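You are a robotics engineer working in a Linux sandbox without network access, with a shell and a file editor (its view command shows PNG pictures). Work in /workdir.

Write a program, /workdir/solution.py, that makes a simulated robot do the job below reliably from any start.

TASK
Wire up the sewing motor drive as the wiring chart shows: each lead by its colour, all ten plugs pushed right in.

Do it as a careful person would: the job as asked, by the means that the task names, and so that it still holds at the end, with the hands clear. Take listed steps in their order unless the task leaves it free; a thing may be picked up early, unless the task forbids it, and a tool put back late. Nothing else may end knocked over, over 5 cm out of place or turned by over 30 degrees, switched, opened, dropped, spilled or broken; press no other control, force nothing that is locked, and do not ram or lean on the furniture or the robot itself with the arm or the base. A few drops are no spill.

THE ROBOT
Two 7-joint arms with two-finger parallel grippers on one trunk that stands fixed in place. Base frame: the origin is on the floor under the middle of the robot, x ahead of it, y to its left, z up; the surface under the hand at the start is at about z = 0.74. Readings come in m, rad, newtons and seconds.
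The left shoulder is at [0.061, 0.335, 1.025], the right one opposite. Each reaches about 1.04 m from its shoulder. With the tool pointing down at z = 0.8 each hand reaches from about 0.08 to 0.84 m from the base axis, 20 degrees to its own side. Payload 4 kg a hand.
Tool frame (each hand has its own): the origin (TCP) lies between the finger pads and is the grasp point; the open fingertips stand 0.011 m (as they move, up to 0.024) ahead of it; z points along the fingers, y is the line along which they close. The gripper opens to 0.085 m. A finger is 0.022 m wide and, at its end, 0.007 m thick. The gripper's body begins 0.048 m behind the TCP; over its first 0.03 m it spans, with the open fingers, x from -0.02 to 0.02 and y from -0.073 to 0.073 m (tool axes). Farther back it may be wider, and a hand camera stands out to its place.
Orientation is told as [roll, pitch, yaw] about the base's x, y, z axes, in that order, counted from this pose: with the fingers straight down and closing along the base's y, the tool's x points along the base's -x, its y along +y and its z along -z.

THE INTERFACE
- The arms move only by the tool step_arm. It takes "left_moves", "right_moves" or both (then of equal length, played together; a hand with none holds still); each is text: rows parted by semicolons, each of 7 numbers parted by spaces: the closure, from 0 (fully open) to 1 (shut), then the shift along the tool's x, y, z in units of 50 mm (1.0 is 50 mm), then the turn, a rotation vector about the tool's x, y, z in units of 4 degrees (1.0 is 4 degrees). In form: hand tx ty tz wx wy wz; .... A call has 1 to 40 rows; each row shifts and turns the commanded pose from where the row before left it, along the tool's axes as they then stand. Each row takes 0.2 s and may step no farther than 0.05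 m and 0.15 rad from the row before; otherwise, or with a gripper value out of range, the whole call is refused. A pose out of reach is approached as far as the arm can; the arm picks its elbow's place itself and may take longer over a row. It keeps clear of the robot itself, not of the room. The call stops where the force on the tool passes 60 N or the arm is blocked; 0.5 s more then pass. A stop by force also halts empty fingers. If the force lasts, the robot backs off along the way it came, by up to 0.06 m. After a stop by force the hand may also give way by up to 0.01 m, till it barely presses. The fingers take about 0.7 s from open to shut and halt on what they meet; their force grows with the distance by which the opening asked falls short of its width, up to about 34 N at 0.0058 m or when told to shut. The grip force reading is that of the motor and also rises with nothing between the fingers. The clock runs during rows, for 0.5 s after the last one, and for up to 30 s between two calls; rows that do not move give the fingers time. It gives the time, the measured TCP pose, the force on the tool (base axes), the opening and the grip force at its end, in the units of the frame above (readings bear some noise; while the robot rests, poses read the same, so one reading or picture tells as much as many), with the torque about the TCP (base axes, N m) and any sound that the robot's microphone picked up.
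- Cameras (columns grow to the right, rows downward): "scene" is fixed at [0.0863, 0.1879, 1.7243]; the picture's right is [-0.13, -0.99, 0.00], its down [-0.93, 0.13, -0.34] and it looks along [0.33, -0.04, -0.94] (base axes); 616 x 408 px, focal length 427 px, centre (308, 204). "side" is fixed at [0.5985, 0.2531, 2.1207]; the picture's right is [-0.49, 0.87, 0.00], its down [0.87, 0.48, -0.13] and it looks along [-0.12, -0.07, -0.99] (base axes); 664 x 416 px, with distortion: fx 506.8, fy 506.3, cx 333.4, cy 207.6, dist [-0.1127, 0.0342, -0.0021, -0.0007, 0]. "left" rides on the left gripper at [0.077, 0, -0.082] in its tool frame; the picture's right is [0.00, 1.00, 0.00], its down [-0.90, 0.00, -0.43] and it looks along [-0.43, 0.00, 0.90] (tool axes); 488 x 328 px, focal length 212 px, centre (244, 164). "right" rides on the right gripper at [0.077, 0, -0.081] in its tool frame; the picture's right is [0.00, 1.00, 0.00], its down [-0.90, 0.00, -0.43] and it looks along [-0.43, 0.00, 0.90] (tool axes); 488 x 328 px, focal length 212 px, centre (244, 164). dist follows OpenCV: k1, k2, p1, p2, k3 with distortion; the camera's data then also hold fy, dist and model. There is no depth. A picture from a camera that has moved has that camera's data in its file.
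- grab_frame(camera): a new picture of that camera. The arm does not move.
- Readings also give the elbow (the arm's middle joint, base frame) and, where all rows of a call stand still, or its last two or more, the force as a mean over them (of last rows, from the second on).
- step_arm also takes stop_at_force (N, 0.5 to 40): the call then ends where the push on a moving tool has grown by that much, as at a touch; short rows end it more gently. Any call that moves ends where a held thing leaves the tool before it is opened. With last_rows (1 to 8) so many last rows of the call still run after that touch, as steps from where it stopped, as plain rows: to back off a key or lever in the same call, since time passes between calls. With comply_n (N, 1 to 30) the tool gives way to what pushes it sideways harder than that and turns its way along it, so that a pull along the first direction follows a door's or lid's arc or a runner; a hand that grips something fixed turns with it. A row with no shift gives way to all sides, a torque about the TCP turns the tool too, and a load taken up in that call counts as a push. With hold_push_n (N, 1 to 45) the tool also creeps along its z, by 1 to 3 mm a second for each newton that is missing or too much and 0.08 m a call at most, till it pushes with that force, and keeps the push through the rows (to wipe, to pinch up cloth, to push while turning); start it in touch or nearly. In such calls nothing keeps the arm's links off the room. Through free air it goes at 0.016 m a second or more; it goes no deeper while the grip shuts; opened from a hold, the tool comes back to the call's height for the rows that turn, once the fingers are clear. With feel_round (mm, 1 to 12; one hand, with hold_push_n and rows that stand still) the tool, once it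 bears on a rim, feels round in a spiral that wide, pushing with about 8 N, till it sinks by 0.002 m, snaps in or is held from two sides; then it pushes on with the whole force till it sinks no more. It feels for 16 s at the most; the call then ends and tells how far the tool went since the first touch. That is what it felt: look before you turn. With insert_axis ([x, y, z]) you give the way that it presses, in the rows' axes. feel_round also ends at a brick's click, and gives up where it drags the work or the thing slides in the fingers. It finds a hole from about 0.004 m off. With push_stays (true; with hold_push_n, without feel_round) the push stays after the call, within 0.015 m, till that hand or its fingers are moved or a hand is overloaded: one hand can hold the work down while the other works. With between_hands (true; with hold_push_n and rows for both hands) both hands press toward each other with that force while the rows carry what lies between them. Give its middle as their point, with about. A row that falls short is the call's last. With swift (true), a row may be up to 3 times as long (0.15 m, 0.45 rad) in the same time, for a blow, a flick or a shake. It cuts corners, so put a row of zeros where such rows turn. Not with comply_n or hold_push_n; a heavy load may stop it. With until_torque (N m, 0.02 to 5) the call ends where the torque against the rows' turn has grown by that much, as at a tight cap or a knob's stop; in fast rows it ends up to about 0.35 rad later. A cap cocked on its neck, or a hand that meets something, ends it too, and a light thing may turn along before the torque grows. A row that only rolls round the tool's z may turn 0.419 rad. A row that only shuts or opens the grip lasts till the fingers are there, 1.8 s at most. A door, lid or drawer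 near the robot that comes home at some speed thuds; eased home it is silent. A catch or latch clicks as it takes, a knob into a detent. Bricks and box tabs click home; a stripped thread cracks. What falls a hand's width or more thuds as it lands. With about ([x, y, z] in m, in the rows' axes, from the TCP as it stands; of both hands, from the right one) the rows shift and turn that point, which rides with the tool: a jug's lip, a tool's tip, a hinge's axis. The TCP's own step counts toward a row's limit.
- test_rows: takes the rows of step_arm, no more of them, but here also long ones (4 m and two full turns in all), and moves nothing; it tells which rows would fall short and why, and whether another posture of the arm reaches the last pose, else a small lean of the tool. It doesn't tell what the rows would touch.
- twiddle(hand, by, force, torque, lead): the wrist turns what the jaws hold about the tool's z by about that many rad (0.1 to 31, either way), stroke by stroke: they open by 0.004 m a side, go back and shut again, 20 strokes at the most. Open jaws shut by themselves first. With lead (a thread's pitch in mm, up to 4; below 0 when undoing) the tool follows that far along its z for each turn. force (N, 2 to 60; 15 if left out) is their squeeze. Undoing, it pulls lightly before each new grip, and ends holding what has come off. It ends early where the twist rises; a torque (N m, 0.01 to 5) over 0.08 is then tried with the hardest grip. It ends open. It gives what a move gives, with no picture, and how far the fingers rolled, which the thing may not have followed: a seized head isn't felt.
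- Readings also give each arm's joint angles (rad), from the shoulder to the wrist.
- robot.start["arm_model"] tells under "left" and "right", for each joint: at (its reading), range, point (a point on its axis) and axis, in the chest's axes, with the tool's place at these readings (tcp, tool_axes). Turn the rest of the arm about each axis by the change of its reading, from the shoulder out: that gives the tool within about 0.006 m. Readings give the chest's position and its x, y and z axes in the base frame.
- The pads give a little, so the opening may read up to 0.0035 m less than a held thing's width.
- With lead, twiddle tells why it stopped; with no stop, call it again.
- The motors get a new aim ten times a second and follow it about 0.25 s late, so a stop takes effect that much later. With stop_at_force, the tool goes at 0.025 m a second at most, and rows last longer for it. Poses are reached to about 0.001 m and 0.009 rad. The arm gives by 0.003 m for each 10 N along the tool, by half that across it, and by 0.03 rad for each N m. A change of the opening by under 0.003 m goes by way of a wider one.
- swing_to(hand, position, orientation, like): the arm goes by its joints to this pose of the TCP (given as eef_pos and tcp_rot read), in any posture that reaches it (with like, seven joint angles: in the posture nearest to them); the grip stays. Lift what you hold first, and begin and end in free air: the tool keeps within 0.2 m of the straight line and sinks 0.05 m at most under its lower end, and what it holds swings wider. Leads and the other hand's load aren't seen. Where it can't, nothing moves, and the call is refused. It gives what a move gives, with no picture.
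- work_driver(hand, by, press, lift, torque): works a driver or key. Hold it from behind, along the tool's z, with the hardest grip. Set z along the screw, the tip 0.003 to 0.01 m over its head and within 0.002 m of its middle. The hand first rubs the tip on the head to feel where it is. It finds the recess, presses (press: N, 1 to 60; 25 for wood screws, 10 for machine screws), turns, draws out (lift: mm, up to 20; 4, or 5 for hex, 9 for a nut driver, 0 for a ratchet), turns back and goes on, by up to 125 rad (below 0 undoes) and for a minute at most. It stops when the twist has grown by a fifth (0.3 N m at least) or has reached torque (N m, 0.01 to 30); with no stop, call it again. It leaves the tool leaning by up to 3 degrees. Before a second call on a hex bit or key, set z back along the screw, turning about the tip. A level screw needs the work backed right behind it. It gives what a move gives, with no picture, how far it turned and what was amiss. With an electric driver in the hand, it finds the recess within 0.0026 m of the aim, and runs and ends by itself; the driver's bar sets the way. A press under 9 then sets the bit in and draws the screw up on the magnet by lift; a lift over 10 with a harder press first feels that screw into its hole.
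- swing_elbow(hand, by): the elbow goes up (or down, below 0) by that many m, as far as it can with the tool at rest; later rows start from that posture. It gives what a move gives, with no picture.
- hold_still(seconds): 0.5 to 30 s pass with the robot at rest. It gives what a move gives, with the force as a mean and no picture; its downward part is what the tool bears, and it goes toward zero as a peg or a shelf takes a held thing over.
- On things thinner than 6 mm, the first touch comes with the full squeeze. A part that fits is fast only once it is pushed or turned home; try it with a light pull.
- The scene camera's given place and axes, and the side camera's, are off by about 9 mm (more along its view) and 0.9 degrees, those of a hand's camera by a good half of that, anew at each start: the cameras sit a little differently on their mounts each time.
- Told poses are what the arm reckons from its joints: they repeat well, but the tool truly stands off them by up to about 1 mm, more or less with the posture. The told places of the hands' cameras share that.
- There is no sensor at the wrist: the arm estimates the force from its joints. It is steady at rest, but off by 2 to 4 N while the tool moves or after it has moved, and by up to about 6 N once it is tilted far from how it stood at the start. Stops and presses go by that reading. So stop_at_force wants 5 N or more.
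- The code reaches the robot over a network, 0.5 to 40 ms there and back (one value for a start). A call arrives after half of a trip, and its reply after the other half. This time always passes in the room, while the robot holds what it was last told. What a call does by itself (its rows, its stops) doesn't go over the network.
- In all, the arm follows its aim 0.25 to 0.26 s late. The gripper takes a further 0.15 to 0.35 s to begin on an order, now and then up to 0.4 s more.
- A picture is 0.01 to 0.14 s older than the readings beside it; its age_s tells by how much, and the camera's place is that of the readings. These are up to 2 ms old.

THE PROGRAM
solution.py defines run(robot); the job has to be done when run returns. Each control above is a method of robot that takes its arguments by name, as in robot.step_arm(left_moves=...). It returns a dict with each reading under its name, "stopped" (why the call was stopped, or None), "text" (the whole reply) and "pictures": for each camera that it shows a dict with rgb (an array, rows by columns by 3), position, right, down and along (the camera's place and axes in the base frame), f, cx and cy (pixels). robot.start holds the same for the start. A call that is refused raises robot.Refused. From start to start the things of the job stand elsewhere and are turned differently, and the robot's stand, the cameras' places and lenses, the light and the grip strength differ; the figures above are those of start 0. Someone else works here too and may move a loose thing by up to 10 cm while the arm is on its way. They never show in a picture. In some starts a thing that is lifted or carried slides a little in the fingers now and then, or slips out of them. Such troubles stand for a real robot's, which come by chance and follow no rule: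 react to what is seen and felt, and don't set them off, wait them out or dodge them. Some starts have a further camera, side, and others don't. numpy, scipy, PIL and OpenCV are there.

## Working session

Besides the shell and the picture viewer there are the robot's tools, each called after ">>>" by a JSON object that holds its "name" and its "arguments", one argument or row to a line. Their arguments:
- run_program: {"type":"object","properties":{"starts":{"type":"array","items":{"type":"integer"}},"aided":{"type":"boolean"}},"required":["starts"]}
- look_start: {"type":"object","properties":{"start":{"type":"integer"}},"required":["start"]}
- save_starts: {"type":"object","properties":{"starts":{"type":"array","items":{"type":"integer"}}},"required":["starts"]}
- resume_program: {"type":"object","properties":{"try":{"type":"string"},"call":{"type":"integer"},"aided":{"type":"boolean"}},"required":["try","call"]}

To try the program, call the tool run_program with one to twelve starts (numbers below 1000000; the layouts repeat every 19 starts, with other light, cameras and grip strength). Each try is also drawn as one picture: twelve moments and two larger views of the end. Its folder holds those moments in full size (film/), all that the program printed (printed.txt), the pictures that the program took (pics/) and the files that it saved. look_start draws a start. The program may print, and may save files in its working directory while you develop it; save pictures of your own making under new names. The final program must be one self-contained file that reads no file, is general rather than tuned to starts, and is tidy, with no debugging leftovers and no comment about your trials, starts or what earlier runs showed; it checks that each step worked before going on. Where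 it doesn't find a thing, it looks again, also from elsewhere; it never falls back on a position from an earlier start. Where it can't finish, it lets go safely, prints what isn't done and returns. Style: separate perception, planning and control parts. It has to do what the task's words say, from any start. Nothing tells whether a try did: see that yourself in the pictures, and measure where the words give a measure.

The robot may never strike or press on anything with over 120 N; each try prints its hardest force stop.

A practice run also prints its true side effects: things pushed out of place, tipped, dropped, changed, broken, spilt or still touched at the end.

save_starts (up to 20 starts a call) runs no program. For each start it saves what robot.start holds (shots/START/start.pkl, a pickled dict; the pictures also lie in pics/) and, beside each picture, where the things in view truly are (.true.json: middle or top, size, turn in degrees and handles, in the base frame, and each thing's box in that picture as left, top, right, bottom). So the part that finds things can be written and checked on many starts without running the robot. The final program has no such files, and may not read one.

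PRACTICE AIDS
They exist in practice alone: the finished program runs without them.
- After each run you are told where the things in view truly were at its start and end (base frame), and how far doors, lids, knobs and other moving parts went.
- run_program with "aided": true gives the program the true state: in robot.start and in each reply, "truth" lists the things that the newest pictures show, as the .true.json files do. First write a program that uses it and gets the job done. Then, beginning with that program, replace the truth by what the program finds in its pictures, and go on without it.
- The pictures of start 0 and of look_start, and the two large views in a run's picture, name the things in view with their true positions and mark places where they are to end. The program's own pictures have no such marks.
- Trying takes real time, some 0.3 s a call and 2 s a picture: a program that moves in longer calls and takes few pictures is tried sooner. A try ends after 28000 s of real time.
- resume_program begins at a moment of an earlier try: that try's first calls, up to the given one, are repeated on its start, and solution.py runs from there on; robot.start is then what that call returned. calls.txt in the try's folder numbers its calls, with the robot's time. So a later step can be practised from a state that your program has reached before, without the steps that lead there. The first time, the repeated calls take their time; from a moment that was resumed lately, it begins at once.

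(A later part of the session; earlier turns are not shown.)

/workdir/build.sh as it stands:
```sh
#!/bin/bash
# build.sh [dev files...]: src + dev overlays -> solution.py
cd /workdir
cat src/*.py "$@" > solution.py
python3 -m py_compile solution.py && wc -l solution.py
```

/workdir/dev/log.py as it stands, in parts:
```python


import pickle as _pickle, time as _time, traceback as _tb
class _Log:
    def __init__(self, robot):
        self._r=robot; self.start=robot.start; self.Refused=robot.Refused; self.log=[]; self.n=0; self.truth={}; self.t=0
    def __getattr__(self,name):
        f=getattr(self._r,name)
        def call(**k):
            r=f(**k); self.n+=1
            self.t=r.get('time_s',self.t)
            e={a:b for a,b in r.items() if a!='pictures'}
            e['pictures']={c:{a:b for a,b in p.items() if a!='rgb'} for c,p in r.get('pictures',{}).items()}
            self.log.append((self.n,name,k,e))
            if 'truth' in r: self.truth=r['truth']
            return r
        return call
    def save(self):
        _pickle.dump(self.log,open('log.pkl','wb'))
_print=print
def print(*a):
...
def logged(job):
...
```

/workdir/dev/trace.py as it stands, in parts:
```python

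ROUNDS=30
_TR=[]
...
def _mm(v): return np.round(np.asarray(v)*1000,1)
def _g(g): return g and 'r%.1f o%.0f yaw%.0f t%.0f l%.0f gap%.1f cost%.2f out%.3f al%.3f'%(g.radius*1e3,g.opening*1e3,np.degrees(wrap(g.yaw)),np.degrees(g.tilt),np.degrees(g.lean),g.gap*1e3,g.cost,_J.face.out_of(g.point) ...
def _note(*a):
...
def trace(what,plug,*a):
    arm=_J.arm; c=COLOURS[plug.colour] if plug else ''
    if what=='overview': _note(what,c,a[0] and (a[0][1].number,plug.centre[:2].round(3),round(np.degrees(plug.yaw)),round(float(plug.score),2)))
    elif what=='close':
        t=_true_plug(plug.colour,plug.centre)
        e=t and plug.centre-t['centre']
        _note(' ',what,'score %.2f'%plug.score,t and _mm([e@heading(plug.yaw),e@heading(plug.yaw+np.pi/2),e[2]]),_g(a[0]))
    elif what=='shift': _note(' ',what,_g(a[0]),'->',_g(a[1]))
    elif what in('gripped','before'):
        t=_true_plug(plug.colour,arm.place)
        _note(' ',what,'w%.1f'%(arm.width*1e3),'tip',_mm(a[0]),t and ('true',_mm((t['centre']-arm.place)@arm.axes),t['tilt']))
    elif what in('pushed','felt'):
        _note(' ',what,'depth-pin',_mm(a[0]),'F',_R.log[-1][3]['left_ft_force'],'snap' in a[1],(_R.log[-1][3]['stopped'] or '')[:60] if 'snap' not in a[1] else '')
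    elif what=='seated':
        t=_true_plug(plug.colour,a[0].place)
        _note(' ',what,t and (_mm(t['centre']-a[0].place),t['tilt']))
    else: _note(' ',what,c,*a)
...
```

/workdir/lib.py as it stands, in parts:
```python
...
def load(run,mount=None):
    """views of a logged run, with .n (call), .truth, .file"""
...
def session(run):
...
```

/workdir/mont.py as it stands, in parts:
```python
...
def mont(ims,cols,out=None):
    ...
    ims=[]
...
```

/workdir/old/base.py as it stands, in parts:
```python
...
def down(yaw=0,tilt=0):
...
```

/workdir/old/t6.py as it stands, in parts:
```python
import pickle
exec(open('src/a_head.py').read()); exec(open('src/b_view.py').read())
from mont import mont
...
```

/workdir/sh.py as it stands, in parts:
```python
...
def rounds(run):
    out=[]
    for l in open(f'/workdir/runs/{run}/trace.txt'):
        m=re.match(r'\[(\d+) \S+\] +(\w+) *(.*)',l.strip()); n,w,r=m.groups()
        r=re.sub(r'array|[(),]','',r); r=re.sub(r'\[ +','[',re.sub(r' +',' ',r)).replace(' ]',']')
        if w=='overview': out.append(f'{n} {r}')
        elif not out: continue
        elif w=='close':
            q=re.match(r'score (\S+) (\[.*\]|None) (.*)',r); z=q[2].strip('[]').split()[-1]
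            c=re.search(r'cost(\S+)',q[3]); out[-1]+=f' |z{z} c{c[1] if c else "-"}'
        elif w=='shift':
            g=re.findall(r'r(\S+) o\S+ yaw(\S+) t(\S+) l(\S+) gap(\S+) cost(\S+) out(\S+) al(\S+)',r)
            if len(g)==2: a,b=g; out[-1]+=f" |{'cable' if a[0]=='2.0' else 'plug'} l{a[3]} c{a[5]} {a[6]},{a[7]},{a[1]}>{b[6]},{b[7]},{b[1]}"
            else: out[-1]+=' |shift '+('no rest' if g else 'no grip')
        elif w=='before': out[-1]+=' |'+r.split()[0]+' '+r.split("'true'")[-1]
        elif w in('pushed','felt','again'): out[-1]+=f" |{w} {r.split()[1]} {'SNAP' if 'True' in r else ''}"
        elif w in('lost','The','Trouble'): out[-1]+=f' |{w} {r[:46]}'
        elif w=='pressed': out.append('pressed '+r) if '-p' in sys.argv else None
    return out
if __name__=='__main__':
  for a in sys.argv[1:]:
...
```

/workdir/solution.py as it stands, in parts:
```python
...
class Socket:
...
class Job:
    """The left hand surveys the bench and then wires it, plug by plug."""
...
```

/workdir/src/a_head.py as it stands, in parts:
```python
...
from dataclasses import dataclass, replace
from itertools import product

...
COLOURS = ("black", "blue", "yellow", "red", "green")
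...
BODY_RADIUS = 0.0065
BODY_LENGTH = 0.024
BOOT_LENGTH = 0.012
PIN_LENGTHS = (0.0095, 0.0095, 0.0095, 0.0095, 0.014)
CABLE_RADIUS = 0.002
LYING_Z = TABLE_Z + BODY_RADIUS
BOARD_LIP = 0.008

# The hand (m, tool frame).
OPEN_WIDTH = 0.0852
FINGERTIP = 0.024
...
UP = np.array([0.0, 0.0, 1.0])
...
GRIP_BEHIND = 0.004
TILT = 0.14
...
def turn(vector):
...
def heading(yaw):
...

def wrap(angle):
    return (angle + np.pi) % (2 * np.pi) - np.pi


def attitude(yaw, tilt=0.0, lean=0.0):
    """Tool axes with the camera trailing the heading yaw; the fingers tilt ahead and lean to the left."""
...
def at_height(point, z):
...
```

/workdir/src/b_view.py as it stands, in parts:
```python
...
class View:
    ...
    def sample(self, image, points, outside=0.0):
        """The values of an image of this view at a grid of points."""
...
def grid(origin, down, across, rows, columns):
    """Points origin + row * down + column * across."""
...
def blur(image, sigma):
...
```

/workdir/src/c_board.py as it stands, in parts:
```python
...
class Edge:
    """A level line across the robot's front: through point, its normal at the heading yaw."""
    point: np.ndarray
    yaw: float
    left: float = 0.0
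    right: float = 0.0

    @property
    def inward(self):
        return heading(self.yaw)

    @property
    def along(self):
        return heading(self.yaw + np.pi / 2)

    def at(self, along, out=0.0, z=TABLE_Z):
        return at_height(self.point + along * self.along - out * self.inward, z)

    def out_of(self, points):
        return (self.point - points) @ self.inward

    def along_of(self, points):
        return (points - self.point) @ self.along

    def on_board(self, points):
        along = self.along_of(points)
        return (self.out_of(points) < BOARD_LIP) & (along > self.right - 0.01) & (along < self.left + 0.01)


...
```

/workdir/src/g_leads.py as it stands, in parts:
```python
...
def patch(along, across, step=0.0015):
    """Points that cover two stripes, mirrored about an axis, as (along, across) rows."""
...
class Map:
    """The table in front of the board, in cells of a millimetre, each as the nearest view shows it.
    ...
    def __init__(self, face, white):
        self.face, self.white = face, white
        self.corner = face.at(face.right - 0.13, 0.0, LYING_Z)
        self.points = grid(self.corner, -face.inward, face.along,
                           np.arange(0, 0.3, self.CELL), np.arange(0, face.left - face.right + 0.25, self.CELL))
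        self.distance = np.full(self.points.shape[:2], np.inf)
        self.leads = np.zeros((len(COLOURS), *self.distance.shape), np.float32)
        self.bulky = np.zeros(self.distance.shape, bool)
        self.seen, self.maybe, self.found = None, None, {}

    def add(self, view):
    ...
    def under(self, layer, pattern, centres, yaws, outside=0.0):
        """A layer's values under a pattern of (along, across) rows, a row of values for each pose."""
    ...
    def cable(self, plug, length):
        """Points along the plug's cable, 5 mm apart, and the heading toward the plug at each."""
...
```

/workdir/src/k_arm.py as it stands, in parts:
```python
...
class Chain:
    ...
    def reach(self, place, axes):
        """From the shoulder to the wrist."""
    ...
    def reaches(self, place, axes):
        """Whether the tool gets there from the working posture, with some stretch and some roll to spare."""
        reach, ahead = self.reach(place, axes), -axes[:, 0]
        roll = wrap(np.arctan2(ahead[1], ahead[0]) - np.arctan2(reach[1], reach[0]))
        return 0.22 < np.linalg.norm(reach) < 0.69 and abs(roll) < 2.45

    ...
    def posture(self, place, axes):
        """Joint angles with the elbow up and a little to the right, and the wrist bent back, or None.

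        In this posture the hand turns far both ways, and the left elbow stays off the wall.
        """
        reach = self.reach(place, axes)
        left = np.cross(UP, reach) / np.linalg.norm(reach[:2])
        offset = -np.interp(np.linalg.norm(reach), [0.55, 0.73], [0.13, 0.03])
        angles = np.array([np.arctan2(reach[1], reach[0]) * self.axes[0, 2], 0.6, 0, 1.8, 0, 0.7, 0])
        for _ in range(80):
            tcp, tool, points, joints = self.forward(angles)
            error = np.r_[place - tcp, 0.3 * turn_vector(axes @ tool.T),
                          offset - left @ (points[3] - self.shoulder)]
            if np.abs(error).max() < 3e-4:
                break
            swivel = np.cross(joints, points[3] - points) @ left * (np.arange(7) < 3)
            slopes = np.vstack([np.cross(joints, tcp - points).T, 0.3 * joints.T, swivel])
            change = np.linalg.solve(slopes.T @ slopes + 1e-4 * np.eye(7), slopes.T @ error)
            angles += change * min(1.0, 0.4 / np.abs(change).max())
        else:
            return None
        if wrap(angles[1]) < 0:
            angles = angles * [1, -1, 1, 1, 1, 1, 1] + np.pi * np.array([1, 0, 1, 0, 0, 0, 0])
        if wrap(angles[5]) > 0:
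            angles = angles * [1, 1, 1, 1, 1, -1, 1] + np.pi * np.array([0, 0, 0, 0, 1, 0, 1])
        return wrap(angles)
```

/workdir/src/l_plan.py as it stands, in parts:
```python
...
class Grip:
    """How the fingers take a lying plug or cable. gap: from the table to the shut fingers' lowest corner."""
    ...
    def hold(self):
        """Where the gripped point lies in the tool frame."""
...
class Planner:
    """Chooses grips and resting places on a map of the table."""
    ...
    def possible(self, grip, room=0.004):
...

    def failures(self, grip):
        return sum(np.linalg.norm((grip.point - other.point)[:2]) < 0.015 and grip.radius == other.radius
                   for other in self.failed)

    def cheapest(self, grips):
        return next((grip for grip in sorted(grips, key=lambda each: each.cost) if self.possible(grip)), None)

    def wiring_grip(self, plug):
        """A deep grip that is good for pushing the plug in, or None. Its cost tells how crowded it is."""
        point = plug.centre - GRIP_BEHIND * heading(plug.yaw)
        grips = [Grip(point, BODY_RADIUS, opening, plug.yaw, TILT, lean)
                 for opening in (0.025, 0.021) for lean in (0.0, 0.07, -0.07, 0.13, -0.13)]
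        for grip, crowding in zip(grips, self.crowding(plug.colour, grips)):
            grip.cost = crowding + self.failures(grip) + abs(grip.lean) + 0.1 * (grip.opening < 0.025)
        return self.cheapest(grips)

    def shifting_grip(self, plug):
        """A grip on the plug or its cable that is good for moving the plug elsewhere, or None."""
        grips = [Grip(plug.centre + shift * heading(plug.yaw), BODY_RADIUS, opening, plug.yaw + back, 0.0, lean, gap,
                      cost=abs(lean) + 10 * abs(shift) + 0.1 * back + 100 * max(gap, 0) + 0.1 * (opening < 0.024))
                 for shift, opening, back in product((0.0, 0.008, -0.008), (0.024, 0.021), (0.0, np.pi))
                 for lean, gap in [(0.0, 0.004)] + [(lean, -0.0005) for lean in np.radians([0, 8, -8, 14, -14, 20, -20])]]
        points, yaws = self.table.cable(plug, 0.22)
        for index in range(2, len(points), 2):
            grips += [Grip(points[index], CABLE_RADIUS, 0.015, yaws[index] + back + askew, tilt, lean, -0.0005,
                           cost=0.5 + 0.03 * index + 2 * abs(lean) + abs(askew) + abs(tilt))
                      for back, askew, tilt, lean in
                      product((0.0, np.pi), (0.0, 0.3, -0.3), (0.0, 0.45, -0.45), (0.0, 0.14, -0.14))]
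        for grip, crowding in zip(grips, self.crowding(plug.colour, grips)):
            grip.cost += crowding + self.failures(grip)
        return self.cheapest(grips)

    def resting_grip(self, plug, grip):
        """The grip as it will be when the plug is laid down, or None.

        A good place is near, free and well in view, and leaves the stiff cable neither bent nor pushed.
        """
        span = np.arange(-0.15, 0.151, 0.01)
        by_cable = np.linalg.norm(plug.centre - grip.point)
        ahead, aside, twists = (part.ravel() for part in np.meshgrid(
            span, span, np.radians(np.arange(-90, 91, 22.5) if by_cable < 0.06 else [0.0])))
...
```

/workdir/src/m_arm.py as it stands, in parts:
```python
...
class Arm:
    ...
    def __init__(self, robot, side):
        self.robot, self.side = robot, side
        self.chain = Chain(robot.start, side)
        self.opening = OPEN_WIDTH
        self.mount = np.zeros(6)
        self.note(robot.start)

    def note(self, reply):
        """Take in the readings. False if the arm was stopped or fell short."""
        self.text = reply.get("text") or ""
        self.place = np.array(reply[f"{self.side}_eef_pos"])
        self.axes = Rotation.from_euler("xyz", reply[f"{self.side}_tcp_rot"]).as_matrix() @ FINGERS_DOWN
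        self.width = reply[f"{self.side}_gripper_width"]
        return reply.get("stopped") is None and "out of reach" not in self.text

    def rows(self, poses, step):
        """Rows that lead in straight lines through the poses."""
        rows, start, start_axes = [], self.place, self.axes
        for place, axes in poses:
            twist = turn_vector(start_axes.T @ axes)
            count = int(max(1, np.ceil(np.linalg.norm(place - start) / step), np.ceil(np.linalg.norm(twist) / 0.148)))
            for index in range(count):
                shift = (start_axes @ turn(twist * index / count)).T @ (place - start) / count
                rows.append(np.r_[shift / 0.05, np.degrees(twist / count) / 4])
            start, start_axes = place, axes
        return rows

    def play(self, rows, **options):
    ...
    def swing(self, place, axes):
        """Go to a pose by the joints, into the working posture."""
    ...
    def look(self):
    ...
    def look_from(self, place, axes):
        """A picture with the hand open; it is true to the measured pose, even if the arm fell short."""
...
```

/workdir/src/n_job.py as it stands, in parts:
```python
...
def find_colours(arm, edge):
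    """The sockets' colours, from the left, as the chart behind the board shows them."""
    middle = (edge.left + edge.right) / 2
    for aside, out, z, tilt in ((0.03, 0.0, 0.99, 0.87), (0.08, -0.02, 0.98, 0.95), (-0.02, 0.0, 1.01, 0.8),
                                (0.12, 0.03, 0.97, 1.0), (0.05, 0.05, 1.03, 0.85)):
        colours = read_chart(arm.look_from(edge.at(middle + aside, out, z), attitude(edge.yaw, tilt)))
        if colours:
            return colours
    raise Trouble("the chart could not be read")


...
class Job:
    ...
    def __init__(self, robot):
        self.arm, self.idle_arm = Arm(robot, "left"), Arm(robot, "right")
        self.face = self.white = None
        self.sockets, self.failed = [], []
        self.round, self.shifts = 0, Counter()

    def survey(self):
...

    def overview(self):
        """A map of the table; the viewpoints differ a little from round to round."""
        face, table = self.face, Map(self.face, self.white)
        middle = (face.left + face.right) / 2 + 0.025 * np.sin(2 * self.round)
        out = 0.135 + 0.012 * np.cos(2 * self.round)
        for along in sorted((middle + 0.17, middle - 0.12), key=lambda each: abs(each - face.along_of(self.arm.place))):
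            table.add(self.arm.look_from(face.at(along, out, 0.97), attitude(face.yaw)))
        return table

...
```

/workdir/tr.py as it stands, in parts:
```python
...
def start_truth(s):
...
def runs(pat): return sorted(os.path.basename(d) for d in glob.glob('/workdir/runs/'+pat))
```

View /workdir/view/a.png

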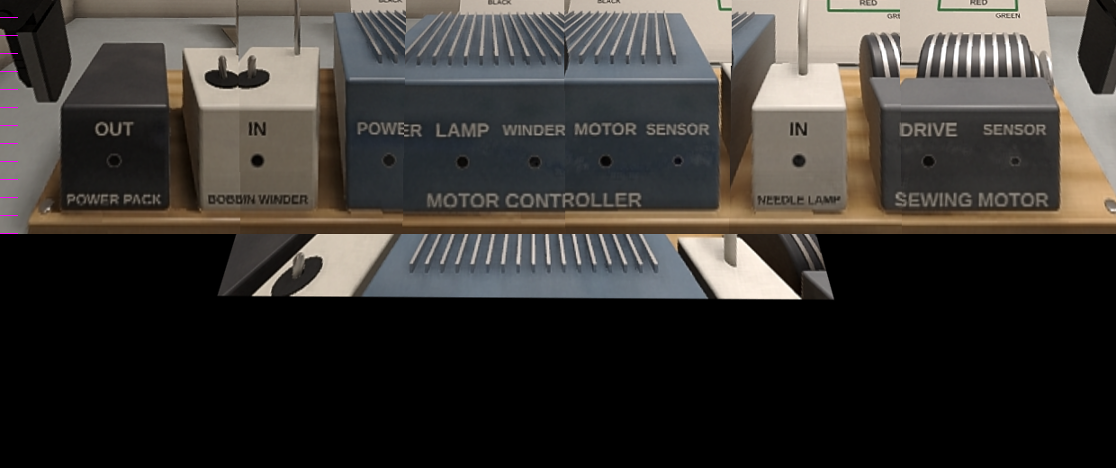

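```bash
cd /workdir && python3 - <<'E'
from lib import *
C=pickle.load(open('cal2.pkl','rb')); rows=[]
for r in runs('008*')+runs('010*')+runs('009*'):
    if r in C:
        mo,fd,white,so=C[r]; V=load(r,mo); face=Edge(**fd); v=V[0]
    else:
        V,face,white,so=session(r); v=V[min(V)]
    outs=np.arange(0.2,0.34,0.001)
    pts=grid(face.at(0,0),-face.inward,face.along,outs,np.arange(face.right,face.left,0.002))
    f=v.sample(v.rgb/white,pts,-1); ok=f.min(2)>0
    d=np.abs(f[3:]-f[:-3]).max(2)*(ok[3:]&ok[:-3])
    s=np.median(d,1); k=s.argmax()
    print(r,'yaw %.1f'%np.degrees(face.yaw),'x %.3f'%face.at(0)[0],'edge %.3f'%outs[k+1],'%.2f'%s[k],'seen to %.3f'%outs[ok.mean(1)>0.5].max() if (ok.mean(1)>0.5).any() else '')
    rows.append(np.clip(f[:,::-1]*200,0,255)[::2])
save('a',mont(rows,4))
for s in range(19):
    T=start_truth(s); P=np.array([t['centre'] for t in T if 'plug' in t['name']]); lid=[t for t in T if 'lid' in t['name']][0]['centre']
    print(s,P[:,0].min(),P[:,0].max(),lid[:2],end=' | ')
E
```

```text
008_start10 yaw 0.1 x 0.553 edge 0.203 0.01 seen to 0.229
008_start19 yaw 0.0 x 0.504 edge 0.201 0.00 
008_start2 yaw -0.0 x 0.505 edge 0.201 0.00 
008_start20 yaw -0.0 x 0.556 edge 0.227 0.03 seen to 0.233
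008_start23 yaw 0.1 x 0.654 edge 0.284 0.32 seen to 0.327
008_start28 yaw -0.2 x 0.555 edge 0.204 0.01 seen to 0.224
008_start3 yaw 0.3 x 0.555 edge 0.230 0.01 seen to 0.238
008_start30 yaw 0.2 x 0.505 edge 0.201 0.00 
008_start5 yaw 0.0 x 0.506 edge 0.201 0.00 
008_start6 yaw 0.1 x 0.505 edge 0.201 0.00 
008_start7 yaw -0.0 x 0.605 edge 0.230 0.04 seen to 0.281
008_start8 yaw -0.1 x 0.555 edge 0.222 0.01 seen to 0.227
010_start0 yaw 0.2 x 0.504 edge 0.201 0.00 
010_start1 yaw -0.1 x 0.554 edge 0.226 0.05 seen to 0.228
010_start2 yaw 0.2 x 0.505 edge 0.201 0.00 
010_start3 yaw 0.1 x 0.555 edge 0.202 0.01 seen to 0.238
010_start4 yaw 0.1 x 0.654 edge 0.286 0.35 seen to 0.325
010_start6 yaw -0.0 x 0.505 edge 0.201 0.00 
010_start7 yaw 0.0 x 0.605 edge 0.229 0.04 seen to 0.281
010_start9 yaw -0.1 x 0.555 edge 0.203 0.02 seen to 0.237
009_start10 yaw -0.0 x 0.554 edge 0.227 0.01 seen to 0.229
009_start5 yaw -0.1 x 0.505 edge 0.201 0.00 
0 0.288 0.454 [0.5, -0.305] | Traceback (most recent call last):
  File "<stdin>", line 17, in <module>
IndexError: list index out of range
```

View /workdir/view/a.png

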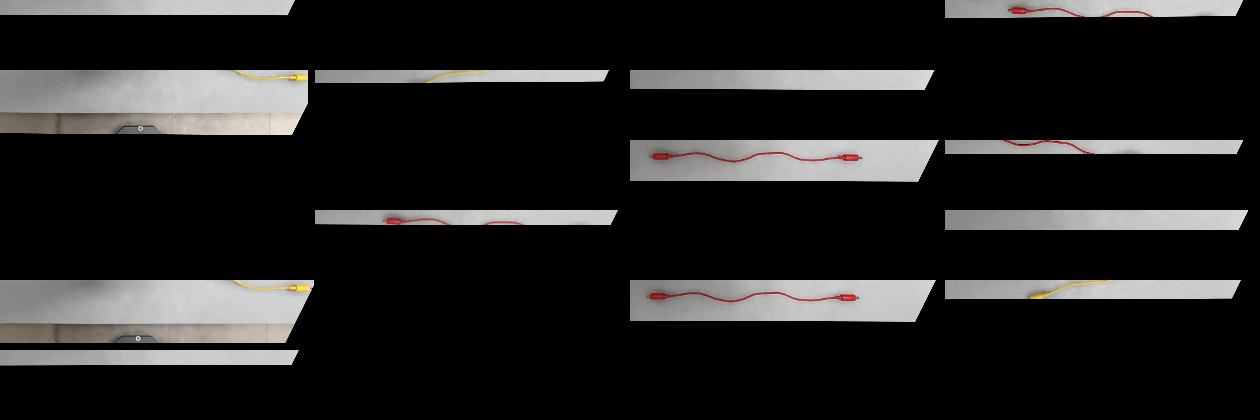

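```bash
cd /workdir && mkdir -p old/v1 && cp src/*.py dev/trace.py old/v1/ && python3 - <<'E'
import re
def sub(f,a,b):
    s=open(f).read(); assert s.count(a)==1,(f,a,s.count(a)); open(f,'w').write(s.replace(a,b))
sub('src/a_head.py','BOARD_LIP = 0.008\n','BOARD_LIP = 0.008\nTABLE_DEPTH = 0.275\n')
sub('src/a_head.py','from itertools import product','from itertools import islice, product')
sub('src/g_leads.py','np.arange(0, 0.3, self.CELL)','np.arange(0, TABLE_DEPTH, self.CELL)')
sub('src/a_head.py','''def wrap(angle):''','''def yaw_of(vector):
    return np.arctan2(vector[..., 1], vector[..., 0])


def wrap(angle):''')
sub('src/k_arm.py','''        reach, ahead = self.reach(place, axes), -axes[:, 0]
        roll = wrap(np.arctan2(ahead[1], ahead[0]) - np.arctan2(reach[1], reach[0]))
        return 0.22 < np.linalg.norm(reach) < 0.69 and abs(roll) < 2.45''','''        reach = self.reach(place, axes)
        return 0.22 < np.linalg.norm(reach) < 0.69 and abs(wrap(yaw_of(-axes[:, 0]) - yaw_of(reach))) < 2.45''')
sub('src/k_arm.py','np.arctan2(reach[1], reach[0]) * self.axes[0, 2]','yaw_of(reach) * self.axes[0, 2]')
sub('src/c_board.py','''    @property
    def along(self):''','''    @property
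    def middle(self):
        return (self.left + self.right) / 2

    @property
    def along(self):''')
s=open('src/l_plan.py').read()
i=s.index('    def failures(self, grip):')
s=s[:i]+'''    def failures(self, grip):
        """How often a grip has failed at that spot; one of another kind counts for less."""
        return sum(1.0 if grip.gap == other.gap else 0.3 for other in self.failed
                   if np.linalg.norm((grip.point - other.point)[:2]) < 0.015)

    def ranked(self, colour, grips):
        """The grips that are possible, the best first and one for each spot."""
        for grip, crowding in zip(grips, self.crowding(colour, grips)):
            grip.cost += crowding + self.failures(grip)
        spots = set()
        for grip in sorted(grips, key=lambda each: each.cost):
            if tuple(grip.point) not in spots and self.possible(grip):
                spots.add(tuple(grip.point))
                yield grip

    def wiring_grip(self, plug):
        """A grip that is good for pushing the plug in, or None: a deep one, or one that stays above the cables."""
        kinds = [(GRIP_BEHIND, TILT, lean, 0.0) for lean in (0.0, 0.07, -0.07, 0.13, -0.13)]
        kinds.append((GRIP_BEHIND + 0.002, TILT / 2, 0.0, 0.0035))
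        grips = [Grip(plug.centre - behind * heading(plug.yaw), BODY_RADIUS, opening, plug.yaw, tilt, lean, gap,
                      cost=abs(lean) + 80 * gap + 0.1 * (opening < 0.025))
                 for opening in (0.025, 0.021) for behind, tilt, lean, gap in kinds]
        return next(self.ranked(plug.colour, grips), None)

    def shifting_grips(self, plug):
        """Grips on the plug or its cable that are good for moving the plug elsewhere, the best first."""
        grips = [Grip(plug.centre + shift * heading(plug.yaw), BODY_RADIUS, opening, plug.yaw + back, 0.0, lean, gap,
                      cost=abs(lean) + 10 * abs(shift) + 0.1 * back + 100 * max(gap, 0) + 0.1 * (opening < 0.024))
                 for shift, opening, back in product((0.0, 0.008, -0.008), (0.024, 0.021), (0.0, np.pi))
                 for lean, gap in [(0.0, 0.004)] + [(lean, -0.0005) for lean in np.radians([0, 8, -8, 14, -14, 20, -20])]]
        points, yaws = self.table.cable(plug, 0.22)
        for index in range(2, len(points), 2):
            grips += [Grip(points[index], CABLE_RADIUS, 0.015, yaws[index] + back + askew, tilt, lean, -0.0005,
                           cost=0.5 + 0.03 * index + 2 * abs(lean) + abs(askew) + abs(tilt))
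                      for back, askew, tilt, lean in
                      product((0.0, np.pi), (0.0, 0.3, -0.3), (0.0, 0.45, -0.45), (0.0, 0.14, -0.14))]
        return self.ranked(plug.colour, grips)

    def shift(self, plug):
        """A grip for moving the plug and the same grip at its new place, or None."""
        moves = ((grip, self.resting_grip(plug, grip)) for grip in islice(self.shifting_grips(plug), 12))
        return next((move for move in moves if move[1]), None)

    def drag(self, plug):
        """The shut fingertips on top of a plug that lies close to the board, or None."""
        along, out = self.face.along_of(plug.centre), self.face.out_of(plug.centre)
        touches = [Grip(self.face.at(along + aside, out + nearer), 0.0, 0.0, self.face.yaw, tilt, gap=0.0115)
                   for tilt, aside, nearer in product((TILT, 0.3), (0.0, 0.007, -0.007), (-0.006, 0.0, 0.007))]
        touch = next(filter(self.possible, touches), None) if out < 0.05 else None
        return touch and replace(touch, cost=1.2 + self.failures(touch))

    def strain(self, plug, centres):
        """How near the seated cables come to being taut if the plug is carried to each of these places.

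        That is its own cable, and that of any finished lead which lies close enough to get caught.
        """
        strain = np.zeros(len(centres))
        for colour in range(len(COLOURS)):
            ends = [socket.place - (BODY_LENGTH + BOOT_LENGTH) * self.face.inward
                    for socket in self.sockets if socket.filled and socket.colour == colour]
            length = sum(np.linalg.norm(centres - end, axis=1) for end in ends)
            near = self.table.under(self.table.leads[colour], patch((-0.06, 0.04), (0.0, 0.02)), plug.centre, plug.yaw)
            if colour == plug.colour or (len(ends) == 2 and near.max() > 0.7):
                strain += np.maximum(length - 0.28, 0)
        return strain

    def resting_grip(self, plug, grip):
        """The grip as it will be when the plug is laid down, or None.

        A good place is near, free and well in view, and leaves the stiff cable neither bent nor pushed.
        """
        span = np.arange(-0.15, 0.151, 0.01)
        by_cable = np.linalg.norm(plug.centre - grip.point)
        ahead, aside, twists = (part.ravel() for part in np.meshgrid(
            span, span, np.radians(np.arange(-90, 91, 22.5) if by_cable < 0.06 else [0.0])))
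        shifts = np.c_[ahead, aside, 0 * ahead]
        follows = np.interp(by_cable, [0.06, 0.16], [1.0, 0.6])
        centres = grip.point + follows * shifts + Rotation.from_euler("z", twists[:, None]).apply(plug.centre - grip.point)
        yaws, anchor = plug.yaw + twists, self.table.cable(plug, 0.15)[0][-1]
        taken = np.maximum(np.delete(self.table.leads, plug.colour, 0).max(0), ~self.table.seen | self.table.bulky)
        around = patch((-0.03, 0.025), (0.002, 0.028), 0.005)
        stretch = np.linalg.norm(centres - anchor, axis=1) - np.linalg.norm(plug.centre - anchor)
        costs = (12 * self.table.under(blur(taken, 3.0), around, centres, yaws, 1.0).mean(1)
                 + 4 * np.linalg.norm(shifts, axis=1) + 5 * np.maximum(-stretch, 0) + 0.15 * np.abs(twists)
                 + 0.5 * np.abs(wrap(yaws - yaw_of(centres - anchor))) + 40 * self.strain(plug, centres)
                 + 40 * np.maximum(np.abs(self.face.out_of(centres) - 0.145) - 0.06, 0))
        for index in np.argsort(costs)[:1500]:
            resting = replace(grip, point=grip.point + shifts[index], yaw=grip.yaw + twists[index], gap=0.003)
            later = Grip(centres[index], BODY_RADIUS, 0.025, yaws[index], TILT)
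            if np.linalg.norm(centres[index] - plug.centre) > 0.02 and self.possible(resting) and self.possible(later, 0.02):
                return resting
        return None

    def loose_plugs(self, colour):
        """The plugs of that colour that lie on the table, the likeliest first."""
        plugs = [plug for plug in self.table.plugs(colour) if self.face.out_of(plug.centre) > BOARD_LIP + 0.004]
        return sorted(plugs, key=lambda plug: 0.1 * self.failures(Grip(plug.centre, 0.0, 0.0, plug.yaw)) - plug.score)

    def next_plug(self, spent):
        """The plug to deal with next and its socket, or None. spent: each lead's rounds without a success.

        A lead that is half done comes first, then the one nearest to the board, since the finished
        leads come to lie over that part of the table; a stubborn one has to wait. Of its plugs, one
        that leaves no room for the hand comes first, then the one whose way draws the lead along.
        """
        leads = []
        for colour in range(len(COLOURS)):
            free = [socket for socket in self.sockets if socket.colour == colour and not socket.filled]
            plugs = self.loose_plugs(colour)[:len(free)] if free else []
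            if plugs:
                plugs.sort(key=lambda plug: -self.face.along_of(plug.centre))
                out = min([self.face.out_of(plug.centre) for plug in plugs] + [0.055] * (spent[colour] > 0))
                rank = 3 * len(free) - 2 * len(plugs) + out + 1.1 * (spent[colour] // 5)
                if len(plugs) < len(free) and self.face.along @ heading(plugs[0].yaw) < 0:
                    free.reverse()
                leads.append((rank, list(zip(plugs, free))))
        if not leads:
            return None
        pairs = min(leads, key=lambda lead: lead[0])[1]
        middle = np.mean([plug.centre for plug, _ in pairs], 0)
        return max(pairs, key=lambda pair: (self.wiring_grip(pair[0]) is None, np.linalg.norm(pair[1].place - middle)))
'''
open('src/l_plan.py','w').write(s)

sub('src/m_arm.py','''        self.mount = np.zeros(6)
''','''        self.mount = np.zeros(6)
        self.snapped = False
''')
sub('src/m_arm.py','''        self.width = reply[f"{self.side}_gripper_width"]
''','''        self.width = reply[f"{self.side}_gripper_width"]
        self.angles = reply[f"{self.side}_joint angles"]
        self.snapped |= "snap" in self.text
''')
sub('src/m_arm.py','''        """Rows that lead in straight lines through the poses."""
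        rows, start, start_axes = [], self.place, self.axes
        for place, axes in poses:
''','''        """Rows that lead in straight lines through the poses. The hand turns by way of the heading ahead."""
        way = [(self.place, self.axes)]
        for place, axes in poses:
            first, last = yaw_of(-way[-1][1][:, 0]), yaw_of(-axes[:, 0])
            if abs(last - first) > 2.8:
                way.append(((way[-1][0] + place) / 2, attitude((first + last) / 2)))
            way.append((place, axes))
        rows = []
        for (start, start_axes), (place, axes) in zip(way, way[1:]):
''')
sub('src/m_arm.py','''            start, start_axes = place, axes
''','')

s=open('src/n_job.py').read()
s=s.replace('''    middle = (edge.left + edge.right) / 2
''','').replace('edge.at(middle + aside, out, z)','edge.at(edge.middle + aside, out, z)')
i=s.index('    def overview(self):')
s=s[:i].replace('self.round, self.shifts = 0, Counter()','self.round, self.spent = 0, Counter()')+'''    def go_aloft(self, along, out=0.125):
        """Bring the open hand high over the table, in the working posture."""
        arm, face, axes = self.arm, self.face, attitude(self.face.yaw)
        if not arm.move((face.at(along, out, 0.985), axes), opening=OPEN_WIDTH) or arm.angles[5] > 0:
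            trace("posture", None, arm.angles)
            arm.move((at_height(arm.place, 1.03), arm.axes))
            arm.swing(face.at(face.middle, 0.12, 1.05), axes)
            arm.move((face.at(along, out, 0.985), axes))

    def overview(self):
        """A map of the table; the viewpoints differ a little from round to round."""
        face, table = self.face, Map(self.face, self.white)
        middle = face.middle + 0.025 * np.sin(2 * self.round)
        for along in sorted((middle + 0.17, middle - 0.12), key=lambda each: abs(each - face.along_of(self.arm.place))):
            self.go_aloft(along, 0.125 + 0.008 * np.cos(2 * self.round))
            table.add(self.arm.look())
        return table

    def planner(self, table):
        return Planner(table, self.sockets, self.arm.chain, self.failed)

    def look_closely(self, table, plug):
        """The plug as a near picture shows it, or None if it is not there. The hand is turned as it will grip."""
        face, planner = self.face, self.planner(table)
        grip = planner.wiring_grip(plug) or next(planner.shifting_grips(plug), None)
        point, yaw = (grip.point, grip.yaw) if grip else (plug.centre, face.yaw)
        spot = (plug.centre + point) / 2 + (0.03 + 0.015 * np.sin(2 * self.round)) * heading(yaw)
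        place = face.at(min(face.along_of(spot), face.left + 0.05), max(face.out_of(spot), 0.06), 0.88)
        while not self.arm.chain.reaches(place, attitude(yaw)) and face.out_of(place) < 0.2:
            place = place - 0.01 * face.inward
        table.add(self.arm.look_from(place, attitude(yaw)))
        return next((each for each in table.plugs(plug.colour) if np.linalg.norm(each.centre - plug.centre) < 0.025), None)

    def descend(self, grip):
        """Bring the fingers down around the lead. False if they don't get far enough to hold it."""
        arm, place, axes = self.arm, grip.place, grip.axes
        above = place - 0.025 * axes[:, 2]
        if not (arm.move((at_height(above, arm.place[2]), axes), (above + 0.02 * UP, axes), opening=grip.opening)
                and arm.move((above, axes), step=0.01)):
            return False
        arm.move((place, axes), step=0.004, stop_at_force=12)
        return grip.hold[2] + np.linalg.norm(arm.place - place) < FINGERTIP + 0.0005

    def take(self, grip, slack):
        """Close the fingers on the lead. If they don't hold it as planned, they let go and come up again."""
        arm = self.arm
        if self.descend(grip):
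            arm.grip(0.0)
            if 0.5 * grip.radius < arm.width < 2 * grip.radius + slack:
                return True
        trace("missed", None, f"{arm.width * 1000:.1f} mm wide, {np.linalg.norm(arm.place - grip.place) * 1000:.1f} mm off.")
        self.failed.append(grip)
        self.let_go(grip.opening)
        return False

    def let_go(self, opening):
        arm = self.arm
        arm.grip(opening)
        above = arm.place - 0.03 * arm.axes[:, 2]
        arm.move((above, arm.axes), (at_height(above, max(above[2], 0.88)), arm.axes), step=0.025)

    def lay_down(self, grip):
        arm, place, axes = self.arm, grip.place, grip.axes
        arm.move((at_height(place, arm.place[2]), axes), (place + 0.015 * UP, axes), step=0.025)
        arm.move((place, axes), step=0.004, stop_at_force=10)
        trace("down", None, arm.width, (arm.place - place).round(4))
        self.let_go(grip.opening)

    def shift_plug(self, grip, resting):
        """Lay the plug where the fingers can take it well."""
        if self.take(grip, 0.0055):
            above = self.arm.place - 0.02 * self.arm.axes[:, 2]
            self.arm.move((above, grip.axes), (above + 0.03 * UP, grip.axes), step=0.015)
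            self.lay_down(resting)

    def drag_out(self, touch):
        """Press the shut fingertips lightly on the plug and draw it away from the board."""
        arm, place, axes = self.arm, touch.place, touch.axes
        self.failed.append(touch)
        if arm.move((at_height(place, arm.place[2]), axes), (place + 0.012 * UP, axes), opening=0.0, step=0.02):
            arm.move((place - 0.004 * UP, axes), step=0.002, stop_at_force=6)
            trace("touched", None, (arm.place - place).round(4))
            arm.shift(-0.05 * self.face.inward - 0.002 * UP, step=0.005)
        self.let_go(0.0)

    def socket_axes(self, socket, tilt):
        """The hand's attitude at a socket: it leans toward the shoulder as far as the reach asks for."""
        for lean in np.radians(np.arange(0, 31, 3)):
            axes = attitude(self.face.yaw, tilt, -lean)
            if self.arm.chain.reaches(socket.place + axes @ [0.01, 0.0, -FINGERTIP], axes):
                break
        return axes

    def push(self, way):
        self.arm.shift(way * self.face.inward, step=0.002, stop_at_force=17)

    def push_in(self, socket, plug, tip):
        """Push the held plug in till it snaps. If it misses, feel for the hole; if it jams, rock it up and down."""
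        arm, inward, start = self.arm, self.face.inward, (self.arm.place, self.arm.axes)
        depth = lambda: -self.face.out_of(arm.place + arm.axes @ tip) - PIN_LENGTHS[plug.colour]
        arm.snapped = False
        self.push(0.05)
        trace("pushed", plug, depth(), arm.snapped)
        if not arm.snapped:
            arm.move(start, step=0.004)
            arm.play([np.zeros(6)] * 3, hold_push_n=20, feel_round=6, insert_axis=(inward @ arm.axes).tolist())
            trace("felt", plug, depth(), arm.snapped)
        for pitch in (0.1, 0.1, 0.1, 0.1, -0.5):
            if not arm.snapped:
                swivel = turn(-pitch * self.face.along)
                arm.move((socket.place + swivel @ (arm.place - socket.place), swivel @ arm.axes))
                self.push(0.03)
                trace("again", plug, depth(), arm.snapped)
        return arm.snapped

    def wire(self, plug, grip, socket):
        """Take the plug and push it into the socket. If that fails, put it back."""
        arm, face = self.arm, self.face
        if not self.take(grip, 0.0015):
            return
        tip = plug.centre + (BODY_LENGTH / 2 + PIN_LENGTHS[plug.colour]) * heading(plug.yaw)
        tip, axes = (tip - arm.place) @ arm.axes * [1, 0, 1], self.socket_axes(socket, grip.tilt)

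        def before(out, up=0.0):
            return socket.place - out * face.inward + up * UP - axes @ tip, axes

        above = arm.place - 0.02 * arm.axes[:, 2]
        lifted = at_height(above, 0.845)
        turning = face.at(face.along_of(lifted), max(face.out_of(lifted), 0.09), 0.845)
        arrived = (arm.move((above, grip.axes), step=0.01)
                   and arm.move((lifted, grip.axes), (turning, grip.axes), before(0.06, 0.045), before(0.015, 0.03),
                                before(0.008), step=0.03)
                   and arm.move(before(0.004), step=0.004))
        trace("before", plug, tip, grip, arm.look())
        if arm.width < BODY_RADIUS:
            print("The plug slipped out of the fingers.")
            self.let_go(0.025)
        elif arrived and self.push_in(socket, plug, tip):
            socket.filled, self.spent[plug.colour] = True, 0
            self.let_go(0.025)
        else:
            self.failed.append(grip)
            arm.shift(-0.03 * face.inward, step=0.01)
            arm.move((at_height(arm.place, 0.845), arm.axes), (turning, grip.axes), step=0.025)
            self.lay_down(replace(grip, gap=0.003))

    def attend(self, table, seen, socket):
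        """Look at the plug from near by, then wire it, or bring it to where that can be done."""
        plug = self.look_closely(table, seen)
        planner = self.planner(table)
        grip = plug and planner.wiring_grip(plug)
        trace("close", plug, grip, table)
        if grip and grip.cost < 0.6 + 0.4 * self.spent[plug.colour]:
            self.wire(plug, grip, socket)
            return
        move, touch = (planner.shift(plug), planner.drag(plug)) if plug else (None, None)
        if touch and (not move or touch.cost < move[0].cost):
            trace("drag", plug, touch)
            self.drag_out(touch)
        elif move:
            trace("shift", plug, *move)
            self.shift_plug(*move)
        else:
            trace("lost", None)
            self.failed.append(Grip(seen.centre, BODY_RADIUS, 0.025, seen.yaw))

    def wire_loose_plugs(self):
        while self.round < ROUNDS and not all(socket.filled for socket in self.sockets):
            self.round += 1
            table = self.overview()
            pair = self.planner(table).next_plug(self.spent)
            trace("overview", pair and pair[0], pair, table)
            if pair:
                self.spent[pair[0].colour] += 1
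                self.attend(table, *pair)

    def press_home(self, socket):
        """Feel for the plug in its socket and push it once more: work on the other leads may have loosened it."""
        arm, axes = self.arm, self.socket_axes(socket, TILT)
        place = socket.place - (BODY_LENGTH / 2 + GRIP_BEHIND + 0.001) * self.face.inward - axes @ [0.0, 0.0, 0.019]
        above = place - 0.035 * axes[:, 2] - 0.005 * self.face.inward
        arm.move((at_height(above, 0.86), axes), (above, axes), opening=0.025)
        arm.move((place, axes), step=0.005, stop_at_force=10)
        arm.grip(0.0)
        start = arm.place
        socket.filled = arm.width > BODY_RADIUS
        if socket.filled:
            self.push(0.03)
        trace("pressed", None, socket.number, arm.width, ((start - place) * 1000).round(1), ((arm.place - start) * 1000).round(1), "snap" in arm.text)
        self.let_go(0.025)

    def work(self):
        self.survey()
        while True:
            self.wire_loose_plugs()
            self.go_aloft(self.face.middle)
            seated = [socket for socket in self.sockets if socket.filled]
            for socket in seated:
                self.press_home(socket)
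            if all(socket.filled for socket in seated):
                break
        self.overview()
'''
open('src/n_job.py','w').write(s)
sub('dev/trace.py','ROUNDS=30','ROUNDS=36')
sub('dev/trace.py',"""    elif what=='close':
""","""    elif what=='close':
        if not plug: return
""")
sub('dev/trace.py',"""'tip',_mm(a[0]),t and""","""'gap%.1f'%(a[1].gap*1e3),'tip',_mm(a[0]),t and""")
sub('dev/trace.py',"""    elif what in('pushed','felt'):
        _note(' ',what,'depth-pin',_mm(a[0]),'F',_R.log[-1][3]['left_ft_force'],'snap' in a[1],(_R.log[-1][3]['stopped'] or '')[:60] if 'snap' not in a[1] else '')""","""    elif what=='drag': _note(' ',what,_g(a[0]))
    elif what in('pushed','felt','again'):
        _note(' ',what,'depth-pin',_mm(a[0]),'F',_R.log[-1][3]['left_ft_force'],a[1])""")
sub('sh.py',"""out[-1]+=' |'+r.split()[0]+' '+r.split("'true'")[-1]""","""out[-1]+=' |'+('' if 12.4<float(r.split()[0][1:])<13.1 else r.split()[0])+('S' if 'gap3' in r else '')+r.split("'true'")[-1]""")
sub('sh.py',"w in('lost','The','Trouble')","w in('lost','The','Trouble','missed','drag','touched','posture')")
sub('sh.py',"""        elif w=='pressed': out.append('pressed '+r) if '-p' in sys.argv else None""","""        elif w=='pressed':
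            v=[float(x) for x in re.findall(r'-?\\d+\\.?\\d*',r)]
            if '-p' in sys.argv or not 0.012<v[1]<0.0135 or v[5]>1.2 or max(map(abs,v[2:5]))>2.5: out.append('pressed '+r)""")
E
./build.sh dev/log.py dev/trace.py
python3 - <<'E'
import pickle,re,collections
C=collections.Counter()
for r in ('010_start3','010_start4'):
  for n,name,k,e in pickle.load(open(f'/workdir/runs/{r}/log.pkl','rb')):
    for l in (e.get('text') or '').split('\n'):
        if re.search('snap|sound|click|felt|touch',l): C[re.sub(r'-?\d+\.?\d*','#',l)[:260]]+=1
for k,v in C.most_common(12): print(v,k)
E
```

```text
1218 solution.py
16 the left tool went since the first touch: [#, #, #]
15 heard: snap
```

```bash
cd /workdir && cat > mkres.py <<'E'
# mkres.py RUN CALL ROUNDS [press]: solution.py that carries on from that call with the run's own survey
from lib import *
import re,os
run,call,rounds=sys.argv[1],int(sys.argv[2]),int(sys.argv[3])
c=pickle.load(open(f'runs/{run}/cal.pkl','rb'))
st=int(run.split('start')[1].split('_')[0])
s=pickle.load(open(f'shots/{st%19}/start.pkl','rb'))
filled=set();cur=None
for l in open(f'runs/{run}/trace.txt'):
    if int(re.match(r'\[(\d+)',l)[1])>call: break
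    q=re.search(r'overview \w+ \((\d+)',l)
    if q: cur=int(q[1])
    if re.search(r'(pushed|felt|again) .*True',l): filled.add(cur)
J=lambda v: np.asarray(v).tolist()
open('dev/resume.py','w').write(f'''
ROUNDS={rounds}
_START={ {k:s[k] for k in ('arm_model','chest axes','chest position')} !r}
def _job(robot):
    global _J
    robot.start={{**_START,**robot.start}}
    _J=j=Job(robot)
    def survey():
        j.arm.mount=np.array({J(c['mount'])}); j.white=np.array({J(c['white'])},np.float32)
        j.face=Edge(np.array({J(c['face']['point'])}),{float(c['face']['yaw'])},{float(c['face']['left'])},{float(c['face']['right'])})
        j.sockets=[Socket(n,np.array(p),k,f) for n,p,k,f in {[(x['number'],J(x['place']),int(x['colour']),x['number'] in filled) for x in c['sockets']]}]
    j.survey=survey
    try:
        if {len(sys.argv)>4}: j.work()
        else: survey(); j.wire_loose_plugs()
    finally:
        _pickle.dump(dict(mount=_J.arm.mount,face=_J.face and _J.face.__dict__,white=_J.white,sockets=[s.__dict__ for s in _J.sockets]),open('cal.pkl','wb'))
        open('trace.txt','w').write('\\n'.join(_TR)+'\\n')
run=logged(_job)
''')
print(sorted(filled)); os.system('./build.sh dev/log.py dev/trace.py dev/resume.py')
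E
python3 mkres.py 010_start3 200 2; sed -n 198,206p runs/010_start3/calls.txt | cut -c1-100; python3 -c "
import pickle
for s in (0,3,19):
    try: d=pickle.load(open(f'/workdir/shots/{s}/start.pkl','rb')); print(d['chest position'],d['arm_model']['left']['point'][1],d['arm_model']['left']['at'])
    except Exception as e: print(e)"
```

```text
1237 solution.py
[1, 2, 5]
198 315.0 s step_arm
199 316.3 s step_arm
200 318.2 s step_arm
201 319.8 s step_arm
202 319.8 s grab_frame
203 322.9 s step_arm
204 322.9 s grab_frame
205 326.2 s step_arm
206 326.2 s grab_frame
[-0.0, -0.0001, 1.0247] [0.0607, 0.3353, 0.0] [0.13666, 0.52377, 0.84771, 1.38981, -0.39026, 1.39958, -2.43229]
[-0.0001, -0.0001, 1.0248] [0.0592, 0.3353, 0.0] [-0.15551, 0.33545, -0.46897, 1.50378, 0.15324, 1.33902, 2.81504]
[0.0, 0.0, 1.0249] [0.0623, 0.3348, 0.0] [0.44576, 0.31905, 0.97599, 1.6153, -0.26861, 1.35088, -2.57541]
```

>>> {"name": "resume_program", "arguments": {
  "try": "010_start3",
  "call": 200,
  "aided": true
}}

```text
start 3: the program ran to its end; ended at 390 s after 38 calls; force stops 0; side effects: none; picture: runs/011_start3/film.png
truly, at the start (base frame, m): black lead middle [0.457, -0.032, 0.742]; black plug middle [0.46, 0.154, 0.746], turned -176.0 degrees; black plug middle [0.454, -0.219, 0.746], turned -174.0 degrees; yellow lead middle [0.393, -0.058, 0.742]; yellow plug middle [0.401, 0.128, 0.746], turned 178.0 degrees; yellow plug middle [0.389, -0.245, 0.746], turned -174.0 degrees; blue lead middle [0.514, 0.099, 0.742]; blue plug middle [0.508, 0.286, 0.746], turned -173.0 degrees; blue plug middle [0.521, -0.088, 0.746], turned -172.0 degrees; red lead middle [0.385, 0.156, 0.742]; red plug middle [0.403, 0.342, 0.746], turned -180.0 degrees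; red plug middle [0.369, -0.03, 0.746], turned -180.0 degrees; green lead middle [0.443, 0.089, 0.742]; green plug middle [0.455, 0.277, 0.746], turned -179.0 degrees; green plug middle [0.432, -0.1, 0.746], turned -177.0 degrees; case lid middle [0.55, -0.405, 0.776], turned -180.0 degrees
truly, at the end (base frame, m): black lead middle [0.454, 0.215, 0.762]; black plug middle [0.541, 0.293, 0.782], turned 78.0 degrees; black plug middle [0.541, 0.14, 0.783], turned 94.0 degrees; yellow lead middle [0.393, -0.063, 0.742]; yellow plug middle [0.396, 0.123, 0.747], turned -178.0 degrees; yellow plug middle [0.389, -0.25, 0.747], turned -102.0 degrees; blue lead middle [0.463, 0.153, 0.761]; blue plug middle [0.542, 0.213, 0.782], turned -93.0 degrees; blue plug middle [0.541, 0.06, 0.782], turned 85.0 degrees; red lead middle [0.385, 0.156, 0.742]; red plug middle [0.404, 0.342, 0.747], turned -171.0 degrees; red plug middle [0.369, -0.03, 0.747], turned -176.0 degrees; green lead middle [0.432, -0.096, 0.754]; green plug middle [0.418, 0.083, 0.747], turned 174.0 degrees; green plug middle [0.544, -0.207, 0.782], turned -84.0 degrees; case lid middle [0.55, -0.405, 0.776], turned -180.0 degrees
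```

```bash
cd /workdir && python3 sh.py 011_start3; python3 mkres.py 010_start9 18 6; sed -n 17,20p runs/010_start9/calls.txt
```

```text
011_start3
  4 black 3 [0.435 0.135] 26 0.83 |z-5.5 c0.94 |S [-3.5 0.1 17.4] 78 |pushed -3.6  |felt -3.7  |again 1.0 SNAP
  25 green 10 [0.432 -0.098] -91 0.97 |z-0.5 c0.00 | [-4.8 -0.2 19.2] 92 |pushed -0.9 SNAP
1237 solution.py
[]
17 26.2 s grab_frame
18 29.1 s step_arm
19 30.2 s step_arm
20 30.2 s grab_frame
```

>>> {"name": "resume_program", "arguments": {
  "try": "010_start9",
  "call": 18,
  "aided": true
}}

```text
start 9: the program ran to its end; ended at 143 s after 72 calls; force stops 0; side effects: none; picture: runs/012_start9/film.png
truly, at the start (base frame, m): black lead middle [0.525, -0.068, 0.742]; black plug middle [0.528, 0.119, 0.746], turned -176.0 degrees; black plug middle [0.52, -0.255, 0.746], turned -177.0 degrees; yellow lead middle [0.372, -0.032, 0.742]; yellow plug middle [0.321, 0.147, 0.746], turned -159.0 degrees; yellow plug middle [0.424, -0.212, 0.746], turned -157.0 degrees; blue lead middle [0.49, -0.001, 0.744]; blue plug middle [0.489, 0.183, 0.746], turned 3.0 degrees; blue plug middle [0.433, -0.17, 0.747], turned 128.0 degrees; red lead middle [0.382, 0.181, 0.742]; red plug middle [0.392, 0.368, 0.746], turned -177.0 degrees; red plug middle [0.373, -0.005, 0.746], turned -177.0 degrees; green lead middle [0.472, 0.068, 0.742]; green plug middle [0.46, 0.257, 0.746], turned -172.0 degrees; green plug middle [0.482, -0.12, 0.746], turned -11.0 degrees; brown darning wool middle [0.332, -0.4, 0.761], turned -90.0 degrees
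truly, at the end (base frame, m): black lead middle [0.525, -0.068, 0.742]; black plug middle [0.528, 0.119, 0.747], turned -173.0 degrees; black plug middle [0.52, -0.255, 0.747], turned -173.0 degrees; yellow lead middle [0.372, -0.032, 0.742]; yellow plug middle [0.321, 0.147, 0.747], turned -155.0 degrees; yellow plug middle [0.424, -0.212, 0.747], turned -153.0 degrees; blue lead middle [0.431, 0.097, 0.752]; blue plug middle [0.542, 0.213, 0.782], turned -93.0 degrees; blue plug middle [0.416, -0.08, 0.747], turned -40.0 degrees; red lead middle [0.382, 0.181, 0.742]; red plug middle [0.392, 0.368, 0.746], turned -177.0 degrees; red plug middle [0.373, -0.005, 0.746], turned -177.0 degrees; green lead middle [0.472, 0.068, 0.742]; green plug middle [0.46, 0.257, 0.747], turned -164.0 degrees; green plug middle [0.483, -0.121, 0.747], turned -163.0 degrees; red button tube middle [0.332, -0.55, 0.762], turned -90.0 degrees
```

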